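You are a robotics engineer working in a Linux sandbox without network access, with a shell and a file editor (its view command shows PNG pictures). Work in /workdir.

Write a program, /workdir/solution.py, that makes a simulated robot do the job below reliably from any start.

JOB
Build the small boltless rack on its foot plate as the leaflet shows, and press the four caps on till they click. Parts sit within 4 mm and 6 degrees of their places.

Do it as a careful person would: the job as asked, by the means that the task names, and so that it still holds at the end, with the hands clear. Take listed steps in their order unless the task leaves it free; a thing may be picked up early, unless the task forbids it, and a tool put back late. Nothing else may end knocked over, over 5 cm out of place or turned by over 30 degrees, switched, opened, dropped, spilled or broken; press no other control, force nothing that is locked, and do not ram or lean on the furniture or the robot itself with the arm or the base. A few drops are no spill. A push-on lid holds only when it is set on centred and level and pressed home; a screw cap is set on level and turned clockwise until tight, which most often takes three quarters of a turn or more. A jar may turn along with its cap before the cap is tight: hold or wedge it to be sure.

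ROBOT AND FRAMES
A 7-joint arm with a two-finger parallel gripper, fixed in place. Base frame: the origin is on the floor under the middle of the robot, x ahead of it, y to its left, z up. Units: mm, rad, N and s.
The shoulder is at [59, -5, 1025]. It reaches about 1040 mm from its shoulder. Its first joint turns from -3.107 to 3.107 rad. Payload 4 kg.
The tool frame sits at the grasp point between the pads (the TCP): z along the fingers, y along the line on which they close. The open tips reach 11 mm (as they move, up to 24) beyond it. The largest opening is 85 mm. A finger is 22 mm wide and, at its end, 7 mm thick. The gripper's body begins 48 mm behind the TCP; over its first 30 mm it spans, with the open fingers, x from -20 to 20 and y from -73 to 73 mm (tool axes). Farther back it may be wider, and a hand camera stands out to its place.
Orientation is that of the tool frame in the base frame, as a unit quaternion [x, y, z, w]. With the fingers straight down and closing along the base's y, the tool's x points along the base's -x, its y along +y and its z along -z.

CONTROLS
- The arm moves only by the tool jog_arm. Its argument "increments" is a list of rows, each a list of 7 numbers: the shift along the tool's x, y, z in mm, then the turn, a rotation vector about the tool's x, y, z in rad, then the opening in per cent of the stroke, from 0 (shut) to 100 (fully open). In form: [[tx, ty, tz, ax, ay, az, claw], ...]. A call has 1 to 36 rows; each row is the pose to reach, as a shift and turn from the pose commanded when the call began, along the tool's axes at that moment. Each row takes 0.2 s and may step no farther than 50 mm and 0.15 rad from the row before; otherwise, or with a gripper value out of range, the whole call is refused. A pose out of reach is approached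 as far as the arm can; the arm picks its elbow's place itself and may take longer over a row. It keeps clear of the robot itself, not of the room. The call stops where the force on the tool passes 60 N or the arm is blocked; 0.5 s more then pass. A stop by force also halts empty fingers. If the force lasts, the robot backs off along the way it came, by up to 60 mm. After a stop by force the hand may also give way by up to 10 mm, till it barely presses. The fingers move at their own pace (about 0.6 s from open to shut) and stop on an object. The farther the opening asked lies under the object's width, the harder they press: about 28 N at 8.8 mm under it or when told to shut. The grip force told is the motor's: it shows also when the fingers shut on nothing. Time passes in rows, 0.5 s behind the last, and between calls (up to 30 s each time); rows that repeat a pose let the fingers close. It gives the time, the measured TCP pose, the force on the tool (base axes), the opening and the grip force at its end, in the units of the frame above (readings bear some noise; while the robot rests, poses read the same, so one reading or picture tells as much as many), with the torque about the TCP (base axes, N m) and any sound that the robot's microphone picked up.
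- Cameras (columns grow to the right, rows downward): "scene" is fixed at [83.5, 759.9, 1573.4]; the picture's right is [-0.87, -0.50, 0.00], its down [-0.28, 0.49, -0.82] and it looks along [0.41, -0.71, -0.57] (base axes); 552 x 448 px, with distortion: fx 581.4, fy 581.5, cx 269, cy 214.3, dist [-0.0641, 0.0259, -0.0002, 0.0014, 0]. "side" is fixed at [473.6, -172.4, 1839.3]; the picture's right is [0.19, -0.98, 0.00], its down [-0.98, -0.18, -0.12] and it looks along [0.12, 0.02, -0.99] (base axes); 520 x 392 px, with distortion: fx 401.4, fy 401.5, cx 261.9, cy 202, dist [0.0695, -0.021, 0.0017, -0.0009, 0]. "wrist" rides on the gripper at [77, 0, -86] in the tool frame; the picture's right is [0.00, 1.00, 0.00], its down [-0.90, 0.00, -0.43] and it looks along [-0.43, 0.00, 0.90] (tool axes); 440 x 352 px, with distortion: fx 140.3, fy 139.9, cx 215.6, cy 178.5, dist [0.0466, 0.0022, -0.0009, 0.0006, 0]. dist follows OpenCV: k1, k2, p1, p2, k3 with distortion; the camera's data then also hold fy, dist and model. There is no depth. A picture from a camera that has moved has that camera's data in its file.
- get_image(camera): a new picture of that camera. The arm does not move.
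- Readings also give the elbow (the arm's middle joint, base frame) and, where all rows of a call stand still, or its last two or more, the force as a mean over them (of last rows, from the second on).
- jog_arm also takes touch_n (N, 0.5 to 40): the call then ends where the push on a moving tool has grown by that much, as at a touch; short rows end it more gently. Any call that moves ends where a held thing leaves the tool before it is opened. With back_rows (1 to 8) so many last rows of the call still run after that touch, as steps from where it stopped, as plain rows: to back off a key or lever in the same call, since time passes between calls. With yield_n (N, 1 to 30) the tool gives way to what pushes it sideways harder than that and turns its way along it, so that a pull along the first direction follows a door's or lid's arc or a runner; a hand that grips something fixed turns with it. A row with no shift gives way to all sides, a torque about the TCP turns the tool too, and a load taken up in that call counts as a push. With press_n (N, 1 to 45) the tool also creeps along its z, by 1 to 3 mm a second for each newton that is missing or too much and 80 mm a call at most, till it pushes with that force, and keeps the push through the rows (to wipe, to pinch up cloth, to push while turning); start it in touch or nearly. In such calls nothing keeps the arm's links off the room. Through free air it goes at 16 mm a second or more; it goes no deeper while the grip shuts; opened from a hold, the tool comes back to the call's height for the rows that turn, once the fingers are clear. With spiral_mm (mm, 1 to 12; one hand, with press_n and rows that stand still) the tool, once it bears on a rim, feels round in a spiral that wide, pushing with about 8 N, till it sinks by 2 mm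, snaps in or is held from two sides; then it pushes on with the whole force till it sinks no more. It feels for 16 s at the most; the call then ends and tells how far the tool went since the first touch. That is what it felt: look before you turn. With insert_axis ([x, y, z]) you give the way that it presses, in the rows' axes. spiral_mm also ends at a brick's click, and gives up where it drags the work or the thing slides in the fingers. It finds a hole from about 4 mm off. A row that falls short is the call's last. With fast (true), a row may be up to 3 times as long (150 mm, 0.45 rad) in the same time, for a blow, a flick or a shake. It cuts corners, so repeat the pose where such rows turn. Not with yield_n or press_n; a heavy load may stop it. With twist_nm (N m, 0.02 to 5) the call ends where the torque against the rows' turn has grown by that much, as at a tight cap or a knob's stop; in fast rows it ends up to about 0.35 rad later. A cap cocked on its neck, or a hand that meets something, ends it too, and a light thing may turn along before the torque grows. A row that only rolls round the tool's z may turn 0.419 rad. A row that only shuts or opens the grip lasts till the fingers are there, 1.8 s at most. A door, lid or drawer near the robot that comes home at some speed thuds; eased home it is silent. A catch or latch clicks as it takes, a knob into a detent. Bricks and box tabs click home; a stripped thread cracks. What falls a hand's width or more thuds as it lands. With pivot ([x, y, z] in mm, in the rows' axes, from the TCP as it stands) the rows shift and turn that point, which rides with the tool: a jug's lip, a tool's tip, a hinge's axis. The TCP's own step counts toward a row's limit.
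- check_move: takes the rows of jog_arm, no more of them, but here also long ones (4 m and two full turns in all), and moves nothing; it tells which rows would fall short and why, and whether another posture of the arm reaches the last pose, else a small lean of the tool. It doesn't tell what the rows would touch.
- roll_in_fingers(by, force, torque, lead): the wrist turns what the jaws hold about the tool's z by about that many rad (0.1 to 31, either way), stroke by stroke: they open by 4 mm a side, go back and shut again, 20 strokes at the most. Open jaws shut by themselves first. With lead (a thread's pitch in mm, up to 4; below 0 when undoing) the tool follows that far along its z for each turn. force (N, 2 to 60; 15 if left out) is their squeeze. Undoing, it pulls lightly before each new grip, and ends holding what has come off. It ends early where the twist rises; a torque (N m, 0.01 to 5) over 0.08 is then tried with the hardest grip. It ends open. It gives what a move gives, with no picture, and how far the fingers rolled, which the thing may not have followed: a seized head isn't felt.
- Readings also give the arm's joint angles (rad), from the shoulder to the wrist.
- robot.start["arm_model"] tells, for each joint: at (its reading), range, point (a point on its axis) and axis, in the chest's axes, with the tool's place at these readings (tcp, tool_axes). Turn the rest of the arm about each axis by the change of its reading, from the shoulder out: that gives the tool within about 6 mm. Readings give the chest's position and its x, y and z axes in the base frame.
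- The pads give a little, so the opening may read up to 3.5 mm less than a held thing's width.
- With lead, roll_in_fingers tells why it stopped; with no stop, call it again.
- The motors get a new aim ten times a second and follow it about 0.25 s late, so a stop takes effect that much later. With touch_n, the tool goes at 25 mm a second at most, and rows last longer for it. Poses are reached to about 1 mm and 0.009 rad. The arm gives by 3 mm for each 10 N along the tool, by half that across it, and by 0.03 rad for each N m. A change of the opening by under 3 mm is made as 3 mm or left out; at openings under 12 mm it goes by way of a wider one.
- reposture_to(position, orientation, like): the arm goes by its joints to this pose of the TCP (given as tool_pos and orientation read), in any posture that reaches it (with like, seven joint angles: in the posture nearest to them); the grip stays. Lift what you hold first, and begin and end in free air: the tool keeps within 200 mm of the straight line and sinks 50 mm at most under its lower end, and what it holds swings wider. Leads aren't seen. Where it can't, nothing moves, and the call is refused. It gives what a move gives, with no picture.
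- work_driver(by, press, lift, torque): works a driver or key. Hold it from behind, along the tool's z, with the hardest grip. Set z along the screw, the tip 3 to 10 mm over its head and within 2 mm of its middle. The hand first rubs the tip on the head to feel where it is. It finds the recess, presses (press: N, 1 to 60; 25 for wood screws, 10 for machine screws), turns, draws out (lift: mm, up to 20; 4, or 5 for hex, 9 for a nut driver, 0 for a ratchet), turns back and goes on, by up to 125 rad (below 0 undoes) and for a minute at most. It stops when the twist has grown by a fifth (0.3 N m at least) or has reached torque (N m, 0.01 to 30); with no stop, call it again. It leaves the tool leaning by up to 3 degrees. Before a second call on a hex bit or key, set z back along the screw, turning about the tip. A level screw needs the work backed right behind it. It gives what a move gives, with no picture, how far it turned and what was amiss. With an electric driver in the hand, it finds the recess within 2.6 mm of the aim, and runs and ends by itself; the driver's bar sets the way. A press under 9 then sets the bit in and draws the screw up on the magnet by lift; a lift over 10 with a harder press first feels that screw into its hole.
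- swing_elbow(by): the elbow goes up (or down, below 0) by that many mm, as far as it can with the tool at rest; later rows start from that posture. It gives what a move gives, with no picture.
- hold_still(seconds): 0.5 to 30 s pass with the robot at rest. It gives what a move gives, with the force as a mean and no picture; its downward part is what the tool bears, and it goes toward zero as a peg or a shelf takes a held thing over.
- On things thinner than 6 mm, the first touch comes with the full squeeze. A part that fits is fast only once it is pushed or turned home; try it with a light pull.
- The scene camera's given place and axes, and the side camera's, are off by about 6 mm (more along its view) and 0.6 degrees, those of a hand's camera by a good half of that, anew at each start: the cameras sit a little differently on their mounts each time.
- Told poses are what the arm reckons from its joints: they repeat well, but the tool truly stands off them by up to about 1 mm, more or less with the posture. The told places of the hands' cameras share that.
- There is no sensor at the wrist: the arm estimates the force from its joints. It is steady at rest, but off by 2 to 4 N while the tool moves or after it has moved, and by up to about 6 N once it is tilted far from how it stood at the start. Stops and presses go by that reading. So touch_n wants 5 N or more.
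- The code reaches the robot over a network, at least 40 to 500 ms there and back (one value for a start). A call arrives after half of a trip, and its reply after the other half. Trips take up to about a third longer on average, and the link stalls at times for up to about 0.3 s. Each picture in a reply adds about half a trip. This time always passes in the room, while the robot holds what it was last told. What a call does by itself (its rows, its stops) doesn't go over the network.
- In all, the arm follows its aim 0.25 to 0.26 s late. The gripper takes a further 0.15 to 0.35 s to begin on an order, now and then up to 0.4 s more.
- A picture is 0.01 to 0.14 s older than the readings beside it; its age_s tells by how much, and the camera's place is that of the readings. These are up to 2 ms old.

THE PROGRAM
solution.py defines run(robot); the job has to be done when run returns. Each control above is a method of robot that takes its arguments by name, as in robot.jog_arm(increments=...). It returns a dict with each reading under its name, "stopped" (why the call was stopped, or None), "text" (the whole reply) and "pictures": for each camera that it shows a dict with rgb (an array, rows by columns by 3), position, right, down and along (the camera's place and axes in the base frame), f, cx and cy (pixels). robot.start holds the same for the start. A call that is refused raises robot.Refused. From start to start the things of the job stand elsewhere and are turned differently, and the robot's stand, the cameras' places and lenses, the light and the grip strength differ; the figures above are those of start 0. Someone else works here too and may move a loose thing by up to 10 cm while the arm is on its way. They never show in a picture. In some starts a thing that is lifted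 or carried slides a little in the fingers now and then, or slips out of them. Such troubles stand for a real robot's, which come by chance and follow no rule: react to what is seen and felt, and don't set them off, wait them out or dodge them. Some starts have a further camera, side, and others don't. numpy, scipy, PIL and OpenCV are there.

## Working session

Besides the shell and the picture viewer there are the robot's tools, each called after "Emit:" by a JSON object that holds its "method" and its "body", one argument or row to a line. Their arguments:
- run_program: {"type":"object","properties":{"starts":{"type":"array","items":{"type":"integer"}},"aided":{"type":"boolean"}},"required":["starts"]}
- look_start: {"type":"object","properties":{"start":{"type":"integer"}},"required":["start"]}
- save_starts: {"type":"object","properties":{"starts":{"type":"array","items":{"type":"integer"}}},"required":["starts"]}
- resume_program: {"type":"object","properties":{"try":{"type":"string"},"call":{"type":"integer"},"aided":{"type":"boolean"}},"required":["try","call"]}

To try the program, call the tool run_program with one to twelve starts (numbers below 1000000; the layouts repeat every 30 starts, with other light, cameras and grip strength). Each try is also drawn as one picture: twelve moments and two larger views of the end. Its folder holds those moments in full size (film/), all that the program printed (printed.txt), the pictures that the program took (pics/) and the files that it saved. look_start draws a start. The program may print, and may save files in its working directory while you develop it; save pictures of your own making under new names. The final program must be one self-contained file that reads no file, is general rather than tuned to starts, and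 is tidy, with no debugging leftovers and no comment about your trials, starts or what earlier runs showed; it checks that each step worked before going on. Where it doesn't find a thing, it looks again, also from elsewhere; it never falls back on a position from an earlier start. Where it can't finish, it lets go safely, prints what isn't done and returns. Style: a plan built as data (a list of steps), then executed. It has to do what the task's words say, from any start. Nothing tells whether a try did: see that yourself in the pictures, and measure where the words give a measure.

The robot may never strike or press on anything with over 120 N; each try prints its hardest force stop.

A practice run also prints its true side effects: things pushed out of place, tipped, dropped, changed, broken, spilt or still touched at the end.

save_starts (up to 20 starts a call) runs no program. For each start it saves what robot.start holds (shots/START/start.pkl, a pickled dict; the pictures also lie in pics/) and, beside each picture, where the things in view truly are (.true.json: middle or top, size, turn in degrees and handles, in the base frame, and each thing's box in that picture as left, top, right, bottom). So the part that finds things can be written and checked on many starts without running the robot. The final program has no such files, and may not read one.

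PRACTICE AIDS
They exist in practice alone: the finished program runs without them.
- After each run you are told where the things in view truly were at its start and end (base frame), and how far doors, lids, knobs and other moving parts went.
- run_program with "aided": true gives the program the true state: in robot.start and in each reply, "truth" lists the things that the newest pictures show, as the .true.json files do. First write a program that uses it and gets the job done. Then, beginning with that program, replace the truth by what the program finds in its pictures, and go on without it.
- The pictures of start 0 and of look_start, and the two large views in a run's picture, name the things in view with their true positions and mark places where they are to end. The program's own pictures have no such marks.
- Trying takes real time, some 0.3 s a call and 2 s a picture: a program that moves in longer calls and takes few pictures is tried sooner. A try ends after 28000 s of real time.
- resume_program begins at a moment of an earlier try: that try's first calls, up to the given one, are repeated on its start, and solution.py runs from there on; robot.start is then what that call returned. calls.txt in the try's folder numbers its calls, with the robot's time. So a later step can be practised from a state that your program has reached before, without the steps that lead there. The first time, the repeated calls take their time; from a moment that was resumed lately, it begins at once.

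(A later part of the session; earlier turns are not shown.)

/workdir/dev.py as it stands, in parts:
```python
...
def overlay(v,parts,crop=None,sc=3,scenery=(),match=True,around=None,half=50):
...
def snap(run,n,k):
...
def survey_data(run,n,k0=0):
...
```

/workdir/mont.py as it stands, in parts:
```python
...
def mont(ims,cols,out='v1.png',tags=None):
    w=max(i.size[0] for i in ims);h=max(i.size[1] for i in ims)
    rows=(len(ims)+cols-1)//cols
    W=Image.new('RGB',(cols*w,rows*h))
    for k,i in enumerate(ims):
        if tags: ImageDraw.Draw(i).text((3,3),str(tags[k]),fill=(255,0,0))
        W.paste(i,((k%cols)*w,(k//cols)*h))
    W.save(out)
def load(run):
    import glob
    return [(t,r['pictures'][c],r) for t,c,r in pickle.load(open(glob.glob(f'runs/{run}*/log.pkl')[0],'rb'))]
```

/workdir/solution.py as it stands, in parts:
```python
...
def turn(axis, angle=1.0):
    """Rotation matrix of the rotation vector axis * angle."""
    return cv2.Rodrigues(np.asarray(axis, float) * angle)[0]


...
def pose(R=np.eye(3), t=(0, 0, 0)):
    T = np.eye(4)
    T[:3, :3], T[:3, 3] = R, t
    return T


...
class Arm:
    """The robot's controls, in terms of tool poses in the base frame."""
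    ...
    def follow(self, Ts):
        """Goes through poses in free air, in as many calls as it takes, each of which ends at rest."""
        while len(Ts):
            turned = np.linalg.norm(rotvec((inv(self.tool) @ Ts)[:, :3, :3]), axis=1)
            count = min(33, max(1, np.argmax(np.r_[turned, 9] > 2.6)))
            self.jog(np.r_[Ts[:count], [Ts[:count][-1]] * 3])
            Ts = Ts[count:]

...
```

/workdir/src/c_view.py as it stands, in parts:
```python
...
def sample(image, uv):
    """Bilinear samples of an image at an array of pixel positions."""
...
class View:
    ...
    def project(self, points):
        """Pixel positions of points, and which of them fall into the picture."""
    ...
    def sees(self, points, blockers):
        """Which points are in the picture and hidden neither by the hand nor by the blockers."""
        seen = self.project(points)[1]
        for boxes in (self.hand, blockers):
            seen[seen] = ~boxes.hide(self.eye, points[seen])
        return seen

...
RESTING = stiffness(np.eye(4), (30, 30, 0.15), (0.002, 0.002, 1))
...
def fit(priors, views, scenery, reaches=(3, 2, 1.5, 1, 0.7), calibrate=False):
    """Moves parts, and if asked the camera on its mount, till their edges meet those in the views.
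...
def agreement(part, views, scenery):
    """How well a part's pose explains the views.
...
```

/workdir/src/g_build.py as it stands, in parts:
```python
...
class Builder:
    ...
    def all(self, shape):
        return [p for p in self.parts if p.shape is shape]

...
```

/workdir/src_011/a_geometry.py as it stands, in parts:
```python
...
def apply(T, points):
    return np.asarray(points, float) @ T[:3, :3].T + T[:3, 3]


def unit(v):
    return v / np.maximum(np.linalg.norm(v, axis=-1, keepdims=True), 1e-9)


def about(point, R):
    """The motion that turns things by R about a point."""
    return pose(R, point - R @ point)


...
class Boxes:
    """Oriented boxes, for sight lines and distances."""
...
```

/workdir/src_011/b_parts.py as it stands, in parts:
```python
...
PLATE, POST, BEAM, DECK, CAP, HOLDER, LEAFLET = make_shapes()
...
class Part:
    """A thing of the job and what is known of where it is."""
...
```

```bash
cd /workdir; awk '$1>637 && $1<660' runs/013_start15/log.txt | grep -v PIC | cut -c1-200 | head -6; grep -h "heard" runs/01[0-3]*/log.txt | grep -v snap | cut -c1-150 | head -20; grep -A3 "TROUBLE.*fell out" runs/012_start17/log.txt | cut -c1-150;  grep SURVEY runs/012_start17/log.txt | tail -1 | grep -o "cap[^ ]*"
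```

```text
 637.7    .201 jog 29  [551.5, -319.3, 840.2] F [-0.9, 0.4, 0.5] w 0.0 q3 0.9 stopped in row 12: the held thing left the tool; the commanded pose is now the measured one
 637.7 TROUBLE the part fell out of the fingers
 637.7 RECOVER cap 0.0
 640.3    .202 jog 9  [551.2, -319.4, 899.9] F [-0.9, -0.1, -1.1] w 0.0 q3 0.9 mean force: [-1.13, -0.05, -1.08] | heard: thud, thud
 647.1    .203 jog 30  [479.7, -272.9, 1060.5] F [-1.7, -0.4, -0.5] w 0.0 q3 0.7 mean force: [-1.14, -0.25, -0.66]
 649.3    .204 jog 3  [479.7, -272.9, 1060.5] F [-1.7, -0.4, -0.6] w 85.2 q3 0.7 mean force: [-1.68, -0.43, -0.6]
 332.5    .143 jog 20  [628.7, -481.1, 965.9] F [-0.3, 0.5, -0.5] w 0.0 q3 0.2 heard: thud | stopped in row 6: the held thing left the tool; the comma
1325.8    .455 jog 36  [680.1, -75.1, 946.2] F [0.5, 0.5, 1.2] w 0.0 q3 -0.2 heard: thud | stopped in row 22: the held thing left the tool; the comman
 489.8    .152 jog 27  [779.5, 303.1, 902.8] F [-1.4, -0.2, 2.2] w 0.0 q3 0.7 heard: thud | stopped in row 13: the held thing left the tool; the comma
 640.3    .202 jog 9  [551.2, -319.4, 899.9] F [-0.9, -0.1, -1.1] w 0.0 q3 0.9 mean force: [-1.13, -0.05, -1.08] | heard: thud, thud
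1325.8 TROUBLE the part fell out of the fingers
1325.8 RECOVER cap 0.0
1328.4    .456 jog 9  [679.8, -75.1, 1006.6] F [1.7, 0.6, 0.1] w 0.0 q3 -0.2 mean force: [1.58, 0.62, 0.19]
1330.6    .457 jog 3  [679.8, -75.1, 1006.5] F [1.6, 0.7, 0.0] w 84.8 q3 -0.2 mean force: [1.69, 0.63, 0.03]
cap[506,-195,907]
cap[749,-193,908]
cap[748,-73,908]
cap[636,19,753]t90
```

```bash
cd /workdir; cat > exp_drop.py <<'EOF'

def run(robot):
    import json
    P=json.load(open('/workdir/exp.json'))
    arm=Arm(robot); arm.claw=P['grip']/0.85
    try:
        R=arm.tool[:3,:3]
        for p,n in P['path']:
            a=arm.tool[:3,3]; s=np.linspace(0,1,n+1)[1:]; s=s-0.7*np.sin(2*np.pi*s)/(2*np.pi)
            arm.follow(np.array([pose(turn(Z,-0.4*k)@R,a+(np.array(p)-a)*k) for k in s]))
        print('no drop')
    except Trouble as e: print(e,arm.tool[:3,3])
    for k in range(3):
        r=robot.get_image(camera='scene')
    print(robot.hold_still(seconds=1)['text'][-100:])
EOF
cat src/*.py exp_drop.py > solution.py; echo '{"grip":0,"path":[[[520,-380,790],26]]}' > exp.json
```

```text
(no output)
```

Emit:
{"method": "resume_program", "body": {
  "try": "013_start15",
  "call": 200,
  "aided": true
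}}

```text
start 15: the program ran to its end; ended at 644 s after 5 calls; force stops 0; side effects: rk cap1 is still touched; picture: runs/015_start15/film.png
truly, at the start (base frame, mm): rack foot plate middle [655.0, -141.0, 761.0], turned -98.0 degrees; rack post middle [609.0, 68.0, 820.0], turned 117.0 degrees; rack post middle [805.0, -133.0, 820.0], turned -82.0 degrees; rack post middle [666.0, 220.0, 820.0], turned -37.0 degrees; rack post middle [509.0, -80.0, 820.0], turned 98.0 degrees; rack beam middle [474.0, -325.0, 752.0], turned -88.0 degrees; rack beam middle [524.0, -446.0, 752.0], turned -91.0 degrees; rack deck middle [706.0, -454.0, 758.0], turned -129.0 degrees; post cap middle [552.0, 60.0, 748.0], turned 36.0 degrees; post cap middle [547.0, 140.0, 748.0], turned -55.0 degrees; post cap middle [821.0, -19.0, 748.0], turned -111.0 degrees; post cap middle [572.0, 192.0, 748.0], turned 11.0 degrees; post holder middle [723.0, 130.0, 760.0], turned -90.0 degrees
truly, at the end (base frame, mm): 
no drop

chest position: [0.1, -0.1, 1024.8]
chest axes: [[1.0, 0.0, 0.0], [0.0, 1.0, 0.0], [0.0, 0.0, 1.0]]
```

```bash
cd /workdir; cat src/c_view.py | sed -n 60,281p
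```

```text
            plain * ramp(green, -0.09, -0.05) * ramp(light, -0.95, -0.65),
            neutral * ramp(light, -0.55, -0.2) * ramp(blue, -0.17, -0.11),
            neutral * ramp(light, -1.2, -0.9) * ramp(light, 0.2, 0.0),
            plain * np.maximum(ramp(light, -0.65, -0.9), neutral * ramp(light, -0.3, -0.6)),
            ramp(blue, 0.2, 0.36),
            ramp(blue, -0.3, -0.45),
            np.ones_like(light)], 2).astype(np.float32)
        self.clear = self.suits * self.unhidden()[..., None]

    def unhidden(self):
        """Mask of the pixels that the hand does not cover."""
        pixels = np.stack(np.meshgrid(*[np.arange(1.5, n, 4) for n in self.size]), -1)
        flat = cv2.undistortPoints((pixels.reshape(-1, 1, 2) - self.middle) / self.focal, np.eye(3), self.lens)[:, 0]
        covered = self.hand.hide(self.eye, apply(self.T, 400 * np.c_[flat, np.ones(len(flat))]))
        covered = cv2.dilate(covered.reshape(pixels.shape[:2]).astype(np.uint8), np.ones((3, 3)))
        return 1 - cv2.resize(covered, tuple(self.size), interpolation=cv2.INTER_NEAREST)

    @property
    def T(self):
        return self.told @ self.camera.error

    @property
    def eye(self):
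        return self.T[:3, 3]

    def project(self, points):
        """Pixel positions of points, and which of them fall into the picture."""
        local = apply(inv(self.T), points)
        depth = np.maximum(local[..., 2], 1e-3)
        x, y = local[..., 0] / depth, local[..., 1] / depth
        r2 = x * x + y * y
        ahead = (depth > 10) & (r2 < ((self.size / self.focal) ** 2).sum() / 3)
        r2 = np.minimum(r2, 9)
        k1, k2, p1, p2, k3 = self.lens
        radial = 1 + r2 * (k1 + r2 * (k2 + r2 * k3))
        uv = np.stack([x * radial + 2 * p1 * x * y + p2 * (r2 + 2 * x * x),
                       y * radial + 2 * p2 * x * y + p1 * (r2 + 2 * y * y)], -1) * self.focal + self.middle
        return uv, ahead & (uv > 3).all(-1) & (uv < self.size - 4).all(-1)

    def sees(self, points, blockers):
        """Which points are in the picture and hidden neither by the hand nor by the blockers."""
        seen = self.project(points)[1]
        for boxes in (self.hand, blockers):
            seen[seen] = ~boxes.hide(self.eye, points[seen])
        return seen

    def against_table(self, points, screens):
        """Which points have the table as their backdrop, and not the floor or one of the screens."""
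        rays = points - self.eye
        ends = self.eye + rays * (TABLE - self.eye[2]) / np.minimum(rays[:, 2:], -1)
        cells = ((ends[:, :2] - FLOOR_PLAN[0, 0]) / CELL).round().astype(int)
        cells = np.clip(cells, 0, np.array(self.camera.table.shape) - 1)
        return self.camera.table[tuple(cells.T)] & ~screens.hide(self.eye, ends)


def visible_edges(view, shape, T, blockers):
    """The edge samples of a shape that show in a view.

    Returns the points and directions in the shape's frame, a direction along the brighter
    or only visible face, the colours, and which samples lie on the outline.
    """
    eye = apply(inv(T), view.eye)
    rays = eye - shape.marks[:, :3]
    squares = (rays ** 2).sum(1)
    e = np.r_[shape.edges, shape.marks[(squares < 280 ** 2) & ((rays * shape.marks[:, 6:9]).sum(1) > squares / 1000)]]
    sight = unit(eye - e[:, :3])
    n1, n2 = e[:, 6:9], e[:, 9:12]
    f1, f2 = (sight * n1).sum(1), (sight * n2).sum(1)
    outline = f1 * f2 < 0
    brighter = (n1 - n2) @ T[2, :3]
    crease = (np.minimum(f1, f2) > 0.25) & (np.abs(brighter) > 0.6)
    keep = outline | crease
    keep[keep] = view.sees(apply(T, (e[:, :3] + 0.25 * (n1 + n2))[keep]), blockers)
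    first = np.where(outline, f1 > 0, brighter > 0)[:, None]
    inward = np.where(outline[:, None], -(n1 + n2), np.where(first, -n2, -n1))
    return e[keep, :3], e[keep, 3:6], inward[keep], e[keep, 12].astype(int), outline[keep]


def pad_edges(opening):
    """Edge samples of the finger pads in the tool frame, in the form of visible_edges."""
    w, tip = opening / 2, tip_reach(opening)
    rows = []
    for s in (-1, 1):
        rows += [((11, s * (w + y), tip - 37.7), Y, Z, False) for y in (2, 3, 4, 5, 6)]
        rows += [((11, s * (w + 1.3), tip - z), Z, s * Y, False) for z in range(8, 35, 3)]
        rows += [((-11, s * (w + 0.3), tip - z), Z, X, True) for z in range(6, 30, 3)]
        rows += [((x, s * (w + 0.3), tip), X, -Z, True) for x in range(-6, 7, 3)]
    points, along, inward, outline = (np.array(column) for column in zip(*rows))
    return points, along, inward, np.full(len(rows), DARK), outline


def match_edges(view, T, edges, reach):
    """Looks across each edge sample for its edge in the picture, some `reach` pixels each way.

    Returns the points, their outward pixel normals, the offsets found and their weights.
    """
    points, along, inward, colours, outline = edges
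    P = apply(T, points)
    uv = view.project(P)[0]
    tangent = view.project(apply(T, points + along))[0] - uv
    density = np.minimum(1, 1.5 * np.linalg.norm(tangent, axis=1))
    tangent = unit(tangent)
    normal = tangent[:, ::-1] * (1, -1)
    normal *= -np.sign(((view.project(apply(T, points + inward))[0] - uv) * normal).sum(1))[:, None]
    half = math.ceil(4 * reach) + 5
    offsets = np.arange(-half, half + 1) / 2
    line = uv[:, None] + offsets[:, None] * normal[:, None]
    profile = sum(sample(view.features, line + s * tangent[:, None]) for s in (-0.8, 0.8)) / 2
    change = profile[:, :-2] - profile[:, 2:]
    rises, falls = np.where(outline[:, None], RISES[colours], (1, 0, 0)), outline[:, None] * FALLS[colours]
    strength = np.linalg.norm(np.maximum(change * rises[:, None], -change * falls[:, None]), axis=2)
    suits = sample(view.suits, line)
    suits[..., WHITE] = np.maximum(suits[..., WHITE], 0.8 * suits[..., GREY])  # white in the shade
    suits = suits[np.arange(len(uv)), :, colours]
    inside = np.maximum(suits[:, :-8], suits[:, 2:-6])
    before, middle, after = strength[:, 2:-4], strength[:, 3:-3], strength[:, 4:-2]
    score = (middle >= before) * (middle > after) * ramp(middle, 0.03, 0.15) * (0.1 + 0.9 * inside)
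    beyond = np.minimum(suits[:, 7:-1], suits[:, 8:])
    score *= 1 - 0.5 * beyond * outline[:, None]
    best = (score * (1 + middle) * np.exp(-0.5 * (offsets[4:-4] / reach) ** 2)).argmax(1)
    a, b, c, weight = (v[np.arange(len(uv)), best] for v in (before, middle, after, score))
    found = offsets[4:-4][best] + 0.25 * np.clip((a - c) / np.minimum(a - 2 * b + c, -1e-6), -1, 1)
    return P, normal, found + BLUR_BIAS * outline, weight, density


def stiffness(T, move, twist, pivot=(0, 0, 0)):
    """Information matrix of a pose that is known to `move` mm and `twist` rad about a pivot, in the axes of T."""
    R = T[:3, :3].T
    lever = np.cross(np.eye(3), np.asarray(pivot, float)).T
    rows = np.block([[R, R @ lever], [np.zeros((3, 3)), R]]) / np.r_[move * np.ones(3), twist * np.ones(3)][:, None]
    return rows.T @ rows


RESTING = stiffness(np.eye(4), (30, 30, 0.15), (0.002, 0.002, 1))
UPRIGHT = stiffness(np.eye(4), (30, 30, 10), (0.01, 0.01, 1))
FREE = stiffness(np.eye(4), 20, 0.3)


def edge_terms(view, T, centre, edges, reach):
    """Offsets of edge samples, their weights, and their slopes for moves of the thing and of the camera."""
    P, normal, found, weight, density = match_edges(view, T, edges, reach)
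    local = apply(inv(view.T), P)
    slope = normal * view.focal / local[:, 2:]
    slope = np.c_[slope, -(slope * local[:, :2]).sum(1) / local[:, 2]]
    pull = slope @ view.T[:3, :3].T
    return found, weight * density, np.c_[pull, np.cross(P - centre, pull)], -np.c_[slope, np.cross(local, slope)]


def fit(priors, views, scenery, reaches=(3, 2, 1.5, 1, 0.7), calibrate=False):
    """Moves parts, and if asked the camera on its mount, till their edges meet those in the views.

    priors maps each part to the information matrix that ties it to its present pose;
    scenery lists the other things that may hide them.
    """
    if not views:
        return
    parts, camera = list(priors), views[0].camera
    ties = [priors[p] for p in parts] + [stiffness(np.eye(4), 3, 0.006)]
    moved, mount = np.zeros((len(ties), 6)), 6 * len(parts) + np.arange(6)
    moved[-1] = calibrate * np.r_[camera.error[:3, 3], rotvec(camera.error[:3, :3])]
    for stage, reach in enumerate(reaches):
        if stage % 2 == 0:
            blockers = Boxes([(p.T, p.shape.boxes) for p in dict.fromkeys(parts + list(scenery))])
            shown = [(i, view, visible_edges(view, part.shape, part.T, blockers))
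                     for i, part in enumerate(parts) for view in views]
        terms = []
        for i, view, edges in shown:
            if len(edges[0]) >= 6:
                found, weight, by_part, by_camera = edge_terms(view, parts[i].T, parts[i].centre, edges, reach)
                terms.append((found, weight, np.c_[by_part, calibrate * by_camera], np.r_[6 * i + np.arange(6), mount]))
        for view in views if calibrate else ():
            found, weight, _, by_camera = edge_terms(view, view.tool, 0, pad_edges(view.opening), reach + 1)
            terms.append((found, 8 * weight, by_camera, mount))
        step = np.zeros(moved.size)
        for _ in range(4):
            H, g = np.zeros((moved.size,) * 2), np.zeros(moved.size)
            for k, tie in enumerate(ties):
                H[6 * k:6 * k + 6, 6 * k:6 * k + 6] = tie
                g[6 * k:6 * k + 6] = -tie @ moved[k]
            for found, weight, J, columns in terms:
                w = weight / (1 + ((found - J @ step[columns]) / (0.6 * reach)) ** 2) ** 2 / reach ** 2
                H[np.ix_(columns, columns)] += J.T @ (J * w[:, None])
                g[columns] += J.T @ (found * w)
            step = np.linalg.solve(H, g)
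        step = step.reshape(-1, 6)
        moved += step
        for part, d in zip(parts, step):
            part.T = shift(d[:3]) @ about(part.centre, turn(d[3:])) @ part.T
        camera.error = camera.error @ pose(turn(step[-1, 3:]), step[-1, :3])


def agreement(part, views, scenery):
    """How well a part's pose explains the views.

    Returns the share of its outline found in place, the share of its faces that show in their
    colour, how many outline samples could be judged, and the share of its faces that show bare table.
    """
    blockers = Boxes([(p.T, p.shape.boxes) for p in dict.fromkeys([part] + list(scenery))])
    screens = Boxes([(p.T, p.shape.boxes) for p in scenery if p.shape is LEAFLET and p is not part])
    faces = part.shape.faces
    P, N = apply(part.T, faces[:, :3] + 0.3 * faces[:, 3:6]), faces[:, 3:6] @ part.T[:3, :3].T
    met = judged = coloured = bare = area = 0.0
    for view in views:
        edges = visible_edges(view, part.shape, part.T, blockers)
        if len(edges[0]) >= 6:
            points, _, found, weight, density = match_edges(view, part.T, edges, 1.0)
            counted = density * edges[4]
            if part.shape is POST:  # it hardly shows against the floor or the leaflet
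                counted *= 0.2 + 0.8 * view.against_table(points, screens)
            met += (counted * ramp(weight, 0.05, 0.4) * ramp(np.abs(found), 1.4, 0.6)).sum()
            judged += counted.sum()
        facing = (unit(view.eye - P) * N).sum(1)
        seen = facing > 0.1
        seen[seen] = view.sees(P[seen], blockers)
        size = (facing * np.minimum(1, 1.5 * view.focal[0] / np.linalg.norm(view.eye - P, axis=1)) ** 2)[seen]
        suits = sample(view.suits, view.project(P[seen])[0])
        coloured += size @ suits[np.arange(len(size)), faces[seen, 6].astype(int)]
        bare += size @ suits[:, GREEN]
        area += size.sum()
    return Agreement(met / max(judged, 1e-6), coloured / max(area, 1e-6), judged, bare / max(area, 1))
```

```bash
cd /workdir; cat mont.py; cat > t1.py <<'EOF'
exec(open('dev.py').read())
def near(run,n,c,ks,m=8):
    L=[]
    for k in ks:
        try: v,parts,held,s=snap(run,n,k)
        except Exception as e: continue
        uv,ok=v.project(np.array([c],float))
        if ok[0] and sample(v.clear,uv)[0,6]>.5: L.append((np.linalg.norm(v.eye-c),k,v))
    return sorted(L,key=lambda x:x[0])[:m]
if __name__=='__main__':
    ims=[]
    for n,c,ks in ((7,(480,-519,754),range(40,72)),(7,(560,380,754),range(40,72)),(15,(834,32,754),range(40,122)),(15,(521,101,754),range(90,122)),(10,(561,198,753),range(58,100))):
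        L=near('013',n,np.array(c),ks,8)
        print([(round(d),k) for d,k,v in L])
        ims+=[overlay(v,[],around=c,half=20,sc=4) for d,k,v in L]+[Image.new('RGB',(160,160))]*(8-len(L))
    mont(ims,8)
EOF
OMP_NUM_THREADS=1 python t1.py
```

```text
import pickle,sys,numpy as np
from PIL import Image,ImageDraw
def mont(ims,cols,out='v1.png',tags=None):
    w=max(i.size[0] for i in ims);h=max(i.size[1] for i in ims)
    rows=(len(ims)+cols-1)//cols
    W=Image.new('RGB',(cols*w,rows*h))
    for k,i in enumerate(ims):
        if tags: ImageDraw.Draw(i).text((3,3),str(tags[k]),fill=(255,0,0))
        W.paste(i,((k%cols)*w,(k//cols)*h))
    W.save(out)
def load(run):
    import glob
    return [(t,r['pictures'][c],r) for t,c,r in pickle.load(open(glob.glob(f'runs/{run}*/log.pkl')[0],'rb'))]
[(202, 59), (205, 58), (239, 70), (262, 62), (329, 69), (357, 71), (383, 67), (416, 63)]
[(203, 57), (203, 56), (395, 53)]
[(177, 85), (197, 111), (198, 58), (215, 110), (215, 57), (370, 51), (393, 69), (404, 68)]
[(143, 90), (204, 108), (244, 109), (372, 114), (389, 115), (424, 106), (438, 113), (545, 112)]
[(228, 93), (249, 92), (309, 98), (365, 59), (375, 88), (394, 70), (396, 71), (403, 58)]
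```

View /workdir/v1.png

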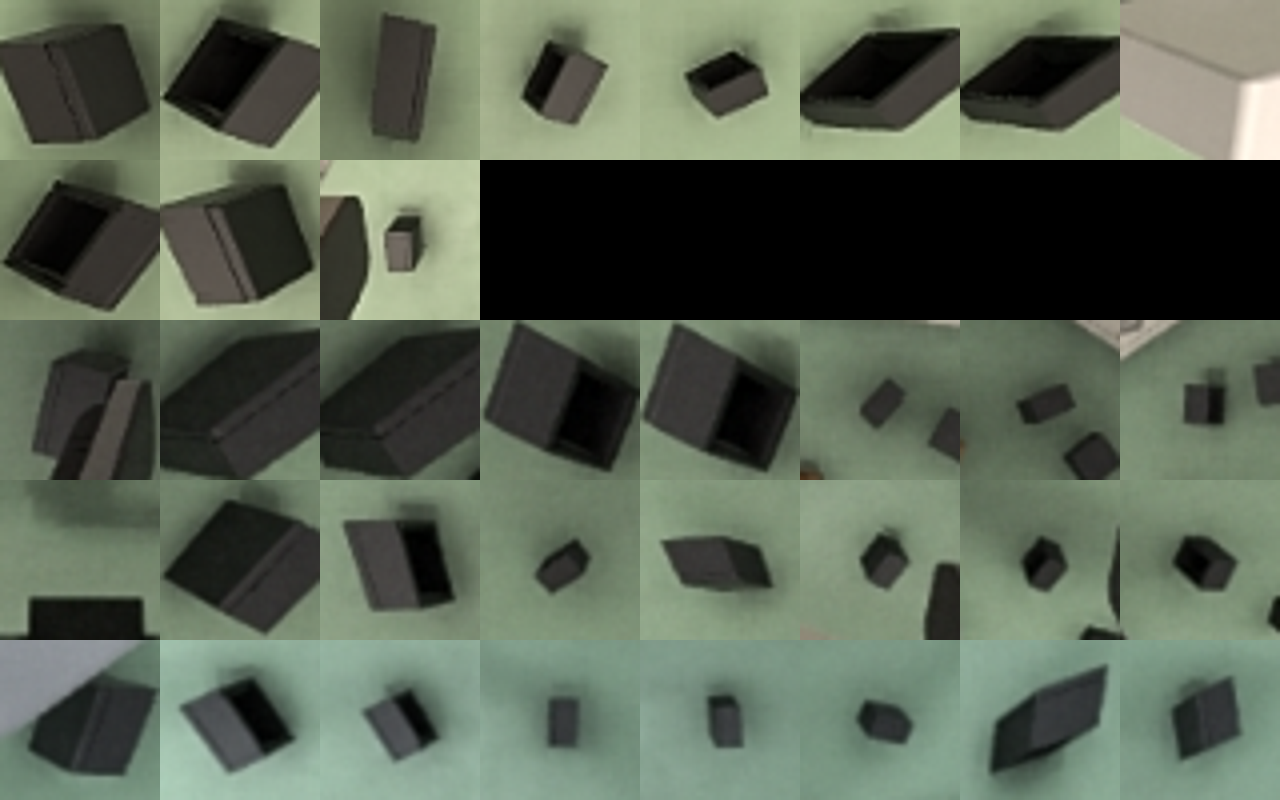

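```bash
cd /workdir; sed -n 1,60p src/c_view.py; cat > t2.py <<'EOF'
exec(open('t1.py').read().split("if __name__")[0])
def ends(part,v,scen):
    out=[]
    B=Boxes([(p.T,p.shape.boxes) for p in scen])
    for z,s in ((0,-1),(17,1)):
        P=apply(part.T,[(x,y,z) for x in(-5,0,5) for y in(-5,0,5)]); n=s*part.T[:3,2]
        d=v.eye-P[4]; f=unit(d)@n; px=27*f*v.focal[0]/np.linalg.norm(d)
        if px>3 and v.sees(P,B).all(): out.append((z,round(px),round(f,1),round(float(np.median(sample(v.features,v.project(P)[0])[:,0])),2),round(float(np.median(sample(v.rgb.astype('f4'),v.project(P)[0]))))))
    return out
for n,c,ks,k2 in ((7,(480,-519,754),range(50,72),72),(7,(560,380,754),range(40,72),72),(15,(834,32,754),range(40,122),122),(15,(521,101,754),range(91,122),122),(10,(561,198,753),range(58,100),100)):
    L=near('013',n,np.array(c),ks,12)
    _,parts,_,_=snap('013',n,k2)
    p=min((q for q in parts if q.shape is CAP),key=lambda q:np.linalg.norm(q.centre-c))
    print(n,p.centre,sorted(e for d,k,v in L for e in ends(p,v,[q for q in parts if q is not p])))
for n in (12,17,18,22,24,26,27,28):
    V,parts,tab,T=survey_data('012',n)
    E=[e for p in parts if p.shape is CAP for v in V for e in ends(p,v,[q for q in parts if q is not p])]
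    print(n,len(E),np.percentile([e[3] for e in E],(0,10,50,90,100)),np.percentile([e[4] for e in E],(0,50,100)))
EOF
OMP_NUM_THREADS=1 python t2.py | sed 's/np.float64//g'
```

```text
# ---------------------------------------------------------------- pictures

# How much a rise, and a fall, of brightness, greenness and blueness speak for the outline of a part of each colour.
RISES = np.array([(0, 4, 0), (1, 0, 0), (0, 0, 0), (0, 0, 0), (0, 0, 1.2), (0, 0, 0)])
FALLS = np.array([(0, 0, 0), (0.6, 4, 0), (1, 4, 0), (1.5, 0, 0), (0.7, 0, 0), (0, 0, 1.2)])
BLUR_BIAS = 0.15  # pixels by which blur draws an outline inward
CELL = 4.0
FLOOR_PLAN = np.stack(np.meshgrid(np.arange(40, 1160, CELL), np.arange(-880, 880, CELL), indexing='ij'), -1)

Agreement = namedtuple('Agreement', 'outline colour judged bare')


def ramp(value, zero, one):
    return np.clip((value - zero) / (one - zero), 0, 1)


def sample(image, uv):
    """Bilinear samples of an image at an array of pixel positions."""
    flat = uv.reshape(-1, 2).astype(np.float32)
    count = len(flat)
    grid = np.concatenate([flat, np.zeros((-count % 512 or 512, 2), np.float32)]).reshape(-1, 512, 2)
    values = cv2.remap(image, grid, None, cv2.INTER_LINEAR, borderMode=cv2.BORDER_REPLICATE)
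    return values.reshape(grid.size // 2, -1)[:count].reshape(uv.shape[:-1] + image.shape[2:])


class Camera:
    """The hand camera's mounting error, the tint in which it sees the table, and the table's mask on the floor plan."""

    def __init__(self, pictures):
        self.error, self.table = np.eye(4), np.ones(FLOOR_PLAN.shape[:2], bool)
        logs = np.concatenate([np.log(cv2.blur(p['rgb'], (5, 5))[::3, ::3].reshape(-1, 3) + 4.0) for p in pictures])
        tints = logs - logs.mean(1, keepdims=True)
        tints = tints[(logs.mean(1) > 4.2) & (np.abs(tints[:, 2] - tints[:, 0]) < 0.35)]
        self.tint = np.median(tints[tints[:, 1] > np.percentile(tints[:, 1], 96) - 0.025], 0)


class View:
    """One picture of the hand camera, with maps of how well each pixel suits each colour."""

    def __init__(self, camera, picture, tool, opening):
        self.camera, self.tool, self.opening = camera, tool, opening
        self.hand = Boxes([(tool, np.array(finger_boxes(opening) + body_boxes(opening)) + [[-0.7], [0.7]])])
        u, _, v = np.linalg.svd(np.array([picture['right'], picture['down'], picture['along']], float).T)
        self.told = pose(u @ v, picture['position'])
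        self.focal = np.array([picture['f'], picture.get('fy', picture['f'])])
        self.middle = np.array([picture['cx'], picture['cy']])
        self.lens = np.array(picture.get('dist', np.zeros(5)), float)
        rgb = picture['rgb'].astype(np.float32)
        self.size = np.array(rgb.shape[1::-1])
        mix = np.array([[1 / 3, -0.5, -1], [1 / 3, 1, 0], [1 / 3, -0.5, 1]], np.float32)
        balanced = (rgb + 4) / np.exp(camera.tint).astype(np.float32)
        light, green, blue = np.moveaxis(np.log(cv2.GaussianBlur(balanced, (0, 0), 0.7)) @ mix, 2, 0)
        table = (np.abs(green) < 0.04) & (np.abs(blue) < 0.08) & (light > 4)
        level = np.median(light[table]) if table.sum() > 300 else 5.0
        light = light - level
        self.features = balanced @ mix / np.float32(np.exp(level))
        plain = ramp(np.abs(blue), 0.32, 0.2)
        neutral = plain * ramp(green, -0.05, -0.09)
        self.suits = np.stack([
            plain * ramp(green, -0.09, -0.05) * ramp(light, -0.95, -0.65),
7 [ 480.5  -519.07  753.74] [(0, 11, (0.6), 0.27, 37), (17, 5, (0.7), 0.06, 6), (17, 6, (0.4), 0.09, 11), (17, 6, (0.5), 0.09, 12), (17, 7, (0.6), 0.07, 7), (17, 7, (0.7), 0.08, 9), (17, 12, (0.6), 0.08, 9)]
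7 [559.85 379.92 753.67] [(0, 12, (0.6), 0.08, 7), (17, 11, (0.6), 0.24, 33)]
15 [834.48  31.47 753.41] [(0, 8, (0.4), 0.22, 26), (0, 8, (0.4), 0.23, 27), (17, 4, (0.4), 0.14, 16), (17, 4, (0.4), 0.15, 15), (17, 10, (0.6), 0.07, 6), (17, 10, (0.6), 0.08, 5)]
15 [521.67 101.25 753.38] [(0, 4, (0.5), 0.24, 27), (0, 12, (0.6), 0.21, 24), (17, 4, (0.5), 0.09, 8), (17, 4, (0.6), 0.06, 5), (17, 7, (0.4), 0.05, 4)]
10 [561.2  198.44 753.48] [(0, 4, (0.4), 0.26, 35), (17, 4, (0.5), 0.18, 18), (17, 4, (0.6), 0.85, 122), (17, 5, (0.4), 0.08, 7), (17, 6, (0.8), 0.06, 4), (17, 7, (0.5), 0.07, 7), (17, 7, (0.8), 0.06, 4)]
12 32 [0.35 0.38 0.42 0.51 0.65] [ 55.  61. 103.]
17 28 [0.36 0.38 0.43 0.56 0.71] [50.  59.5 96. ]
18 31 [0.4  0.4  0.48 0.66 0.75] [ 65.  89. 122.]
22 28 [0.37 0.38 0.43 0.55 0.65] [55.  60.5 87. ]
24 28 [0.33 0.36 0.46 0.58 0.65] [40. 60. 92.]
26 28 [0.36 0.37 0.44 0.56 0.65] [41. 55. 72.]
27 34 [0.34 0.36 0.43 0.56 0.66] [42. 55. 85.]
28 19 [0.38 0.39 0.44 0.61 0.66] [ 52.  63. 104.]
```

```bash
cd /workdir; grep -n "^def \|^class \|    def " src/a_geometry.py; grep -n "inv =\|inv=" src/a_geometry.py; cat > t3.py <<'EOF'
exec(open('t1.py').read().split("if __name__")[0])
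def flipped(p): return Part(p.shape,p.T@about(p.shape.middle,turn(X,np.pi)))
def ev(p,V,sc):
    a=agreement(p,V,sc); return (a.outline-.5)*a.judged
def margin(p,V,sc): return ev(p,V,sc)-ev(flipped(p),V,sc)
for n in (12,17,18,22,24,26,27,28):
    V,parts,tab,T=survey_data('012',n)
    out=[]
    for p in parts:
        if p.shape is BEAM: out.append((round(p.T[2,2]),round(margin(p,V,[q for q in parts if q is not p]),1)))
    # confirm views
    import re
    L=open(f'runs/012_start{n}/log.txt').read().split('\n')
    for i,l in enumerate(L):
        if 'confirm beam' in l:
            k=int(L[i-1].split()[-1]); v,ps,h,s=snap('012',n,k)
            p=min((q for q in ps if q.shape is BEAM),key=lambda q:np.linalg.norm(q.centre-v.tool[:3,3])); sc=[q for q in ps if q is not p]
            fit({p:RESTING},[v],sc,(4,3,2,1.5,1,.7)); out.append(('c',round(margin(p,[v],sc),1)))
    print(n,out)
for n,c,ks,k2 in ((7,(480,201,752),range(40,72),72),(10,(541,-520,752),range(58,100),100),(15,(562,-703,752),range(91,122),122)):
    L=near('013',n,np.array(c),ks,12)
    _,parts,_,_=snap('013',n,k2)
    p=min((q for q in parts if q.shape is BEAM),key=lambda q:np.linalg.norm(q.centre-c))
    print(n,p.centre,p.T[2,2],[(round(d),round(margin(p,[v],[q for q in parts if q is not p]),1)) for d,k,v in L])
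EOF
OMP_NUM_THREADS=1 python t3.py | sed 's/np.float64//g'
```

```text
23:def turn(axis, angle=1.0):
28:def rotvec(R):
32:def pose(R=np.eye(3), t=(0, 0, 0)):
38:def shift(t):
42:def inv(T):
46:def apply(T, points):
50:def unit(v):
54:def about(point, R):
59:def aligning(a, b):
65:def wrap(angle):
69:def gap(A, B):
74:def spaced(low, high, step):
78:def centred(low, high, step):
83:class Boxes:
86:    def __init__(self, groups):
93:    def hide(self, eye, points):
107:    def distance(self, points, limit=60.0):
12 [(1, (11.0)), (1, (21.3)), ('c', (0.3)), ('c', (2.1))]
17 [(1, (47.6)), (1, (25.8)), ('c', (0.9)), ('c', (-0.2))]
18 [(1, (31.6)), (1, (16.0)), ('c', (4.5)), ('c', (7.0))]
22 [(1, (25.8)), (1, (33.4)), ('c', (8.7)), ('c', (9.2))]
24 [(1, (22.0)), (1, (22.0)), ('c', (4.1)), ('c', (3.1))]
26 [(1, (24.6)), (1, (14.7)), ('c', (2.8)), ('c', (3.8))]
27 [(1, (24.6)), (1, (44.5)), ('c', (3.4)), ('c', (2.4))]
28 [(1, (52.3)), (1, (53.9)), ('c', (0.1)), ('c', (2.2))]
7 [479.96 200.7  752.05] -0.9999981885285717 [(256, (0.0)), (270, (5.8)), (270, (8.7)), (313, (12.7)), (362, (10.5)), (384, (8.9)), (494, (3.3))]
10 [ 541.16 -520.1   751.88] -0.9999999895785937 [(262, (5.7)), (265, (2.9)), (265, (5.1)), (367, (-0.5)), (408, (3.1)), (426, (0.7)), (428, (11.1)), (503, (3.9)), (554, (-2.5))]
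15 [ 561.96 -703.06  752.02] 0.9999998527904426 [(463, (1.7)), (583, (-1.8)), (652, (3.3))]
```

```bash
cd /workdir; for n in 12 18; do grep -E "SURVEY|TROUBLE" runs/012_start$n/log.txt | sed -e 's/cam.*foot/foot/' -e 's/leaf[^ ]* //' -e 's/cap\[[^ ]* *//g'| cut -c1-250; done; cat > t4.py <<'EOF'
exec(open('dev.py').read())
R=[]
for run,ns in (('012',(12,17,18,22,24,26,27,28)),('013',(7,10,15))):
  for n in ns:
    L=open(f'runs/{run}_start{n}/log.txt').read().split('\n'); o=[]
    for i,l in enumerate(L):
        if 'confirm cap' in l:
            k=int(L[i-1].split()[-1]); v,ps,h,s=snap(run,n,k)
            p=min((q for q in ps if q.shape is CAP),key=lambda q:np.linalg.norm(q.centre-v.tool[:3,3]))
            if p.T[2,2]>.9:
                P=apply(p.T,[(x,y,17) for x in(-5,0,5) for y in(-5,0,5)]); o.append(round(float(np.median(sample(v.features,v.project(P)[0])[:,0])),2))
    print(n,o)
EOF
OMP_NUM_THREADS=1 python t4.py
```

```text
 181.4 SURVEY cpu 52 foot[488,-215,761] post[559,57,760] deck[635,-584,758] beam[402,-542,752] beam[475,-506,752] post[489,-3,820] post[702,14,756]t85 post[679,-250,820] post[353,39,820]
 526.5 TROUBLE the deck is not where it was
 618.8 SURVEY cpu 3 foot[488,-215,761] post[559,57,760] beam[545,-234,863] beam[432,-196,863] post[505,-348,832] post[470,-82,832] post[392,-309,832] post[584,-121,832] deck[594,-545,758]
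 973.2 SURVEY cpu 7 foot[489,-215,761] post[559,57,760] post[505,-349,832] post[469,-83,832] post[392,-309,832] post[583,-122,832] deck[489,-216,885] beam[545,-234,863] beam[432,-195,863]
 140.8 SURVEY cpu 36 foot[542,-145,761] post[603,84,760] deck[630,-512,758] beam[471,-430,752] beam[374,-420,752] post[493,-4,750]t90 post[407,269,820] post[687,59,820] post[384,162,820] 
 206.1 TROUBLE the post is not where it was
 299.4 SURVEY cpu 2 foot[542,-145,761] post[604,84,760] deck[630,-512,758] beam[471,-430,752] beam[374,-420,752] post[493,-4,750]t90 post[676,-151,832] post[687,59,820] post[383,162,820] 
 659.0 TROUBLE the deck is not where it was
 759.3 SURVEY cpu 3 foot[542,-145,760] post[603,84,760] beam[518,-90,863] beam[566,-199,863] post[408,-139,832] post[676,-151,831] post[628,-42,831] post[456,-248,832] deck[668,-559,758]
1154.3 SURVEY cpu 7 foot[542,-145,760] post[603,84,760] post[408,-138,832] post[676,-153,831] post[628,-42,831] post[456,-248,832] deck[542,-145,885] beam[566,-200,863] beam[518,-90,863]
12 [0.65, 0.64, 0.43, 0.38]
17 [0.4, 0.28, 0.51, 0.41, 0.41]
18 [0.53, 0.56, 0.56, 0.42]
22 [0.39, 0.3, 0.32, 0.51]
24 [0.59, 0.57, 0.8, 0.55]
26 [0.49, 0.53, 0.33, 0.4]
27 [0.49, 0.35, 0.41, 0.38]
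28 [0.47, 0.59, 0.29, 0.34]
7 [0.47, 0.35, 0.37, 0.45, 0.36, 0.37, 0.38]
10 [0.53, 0.44, 0.53, 0.52, 0.53, 0.38, 0.36, 0.33]
15 [0.36, 0.35, 0.34, 0.47, 0.47]
```

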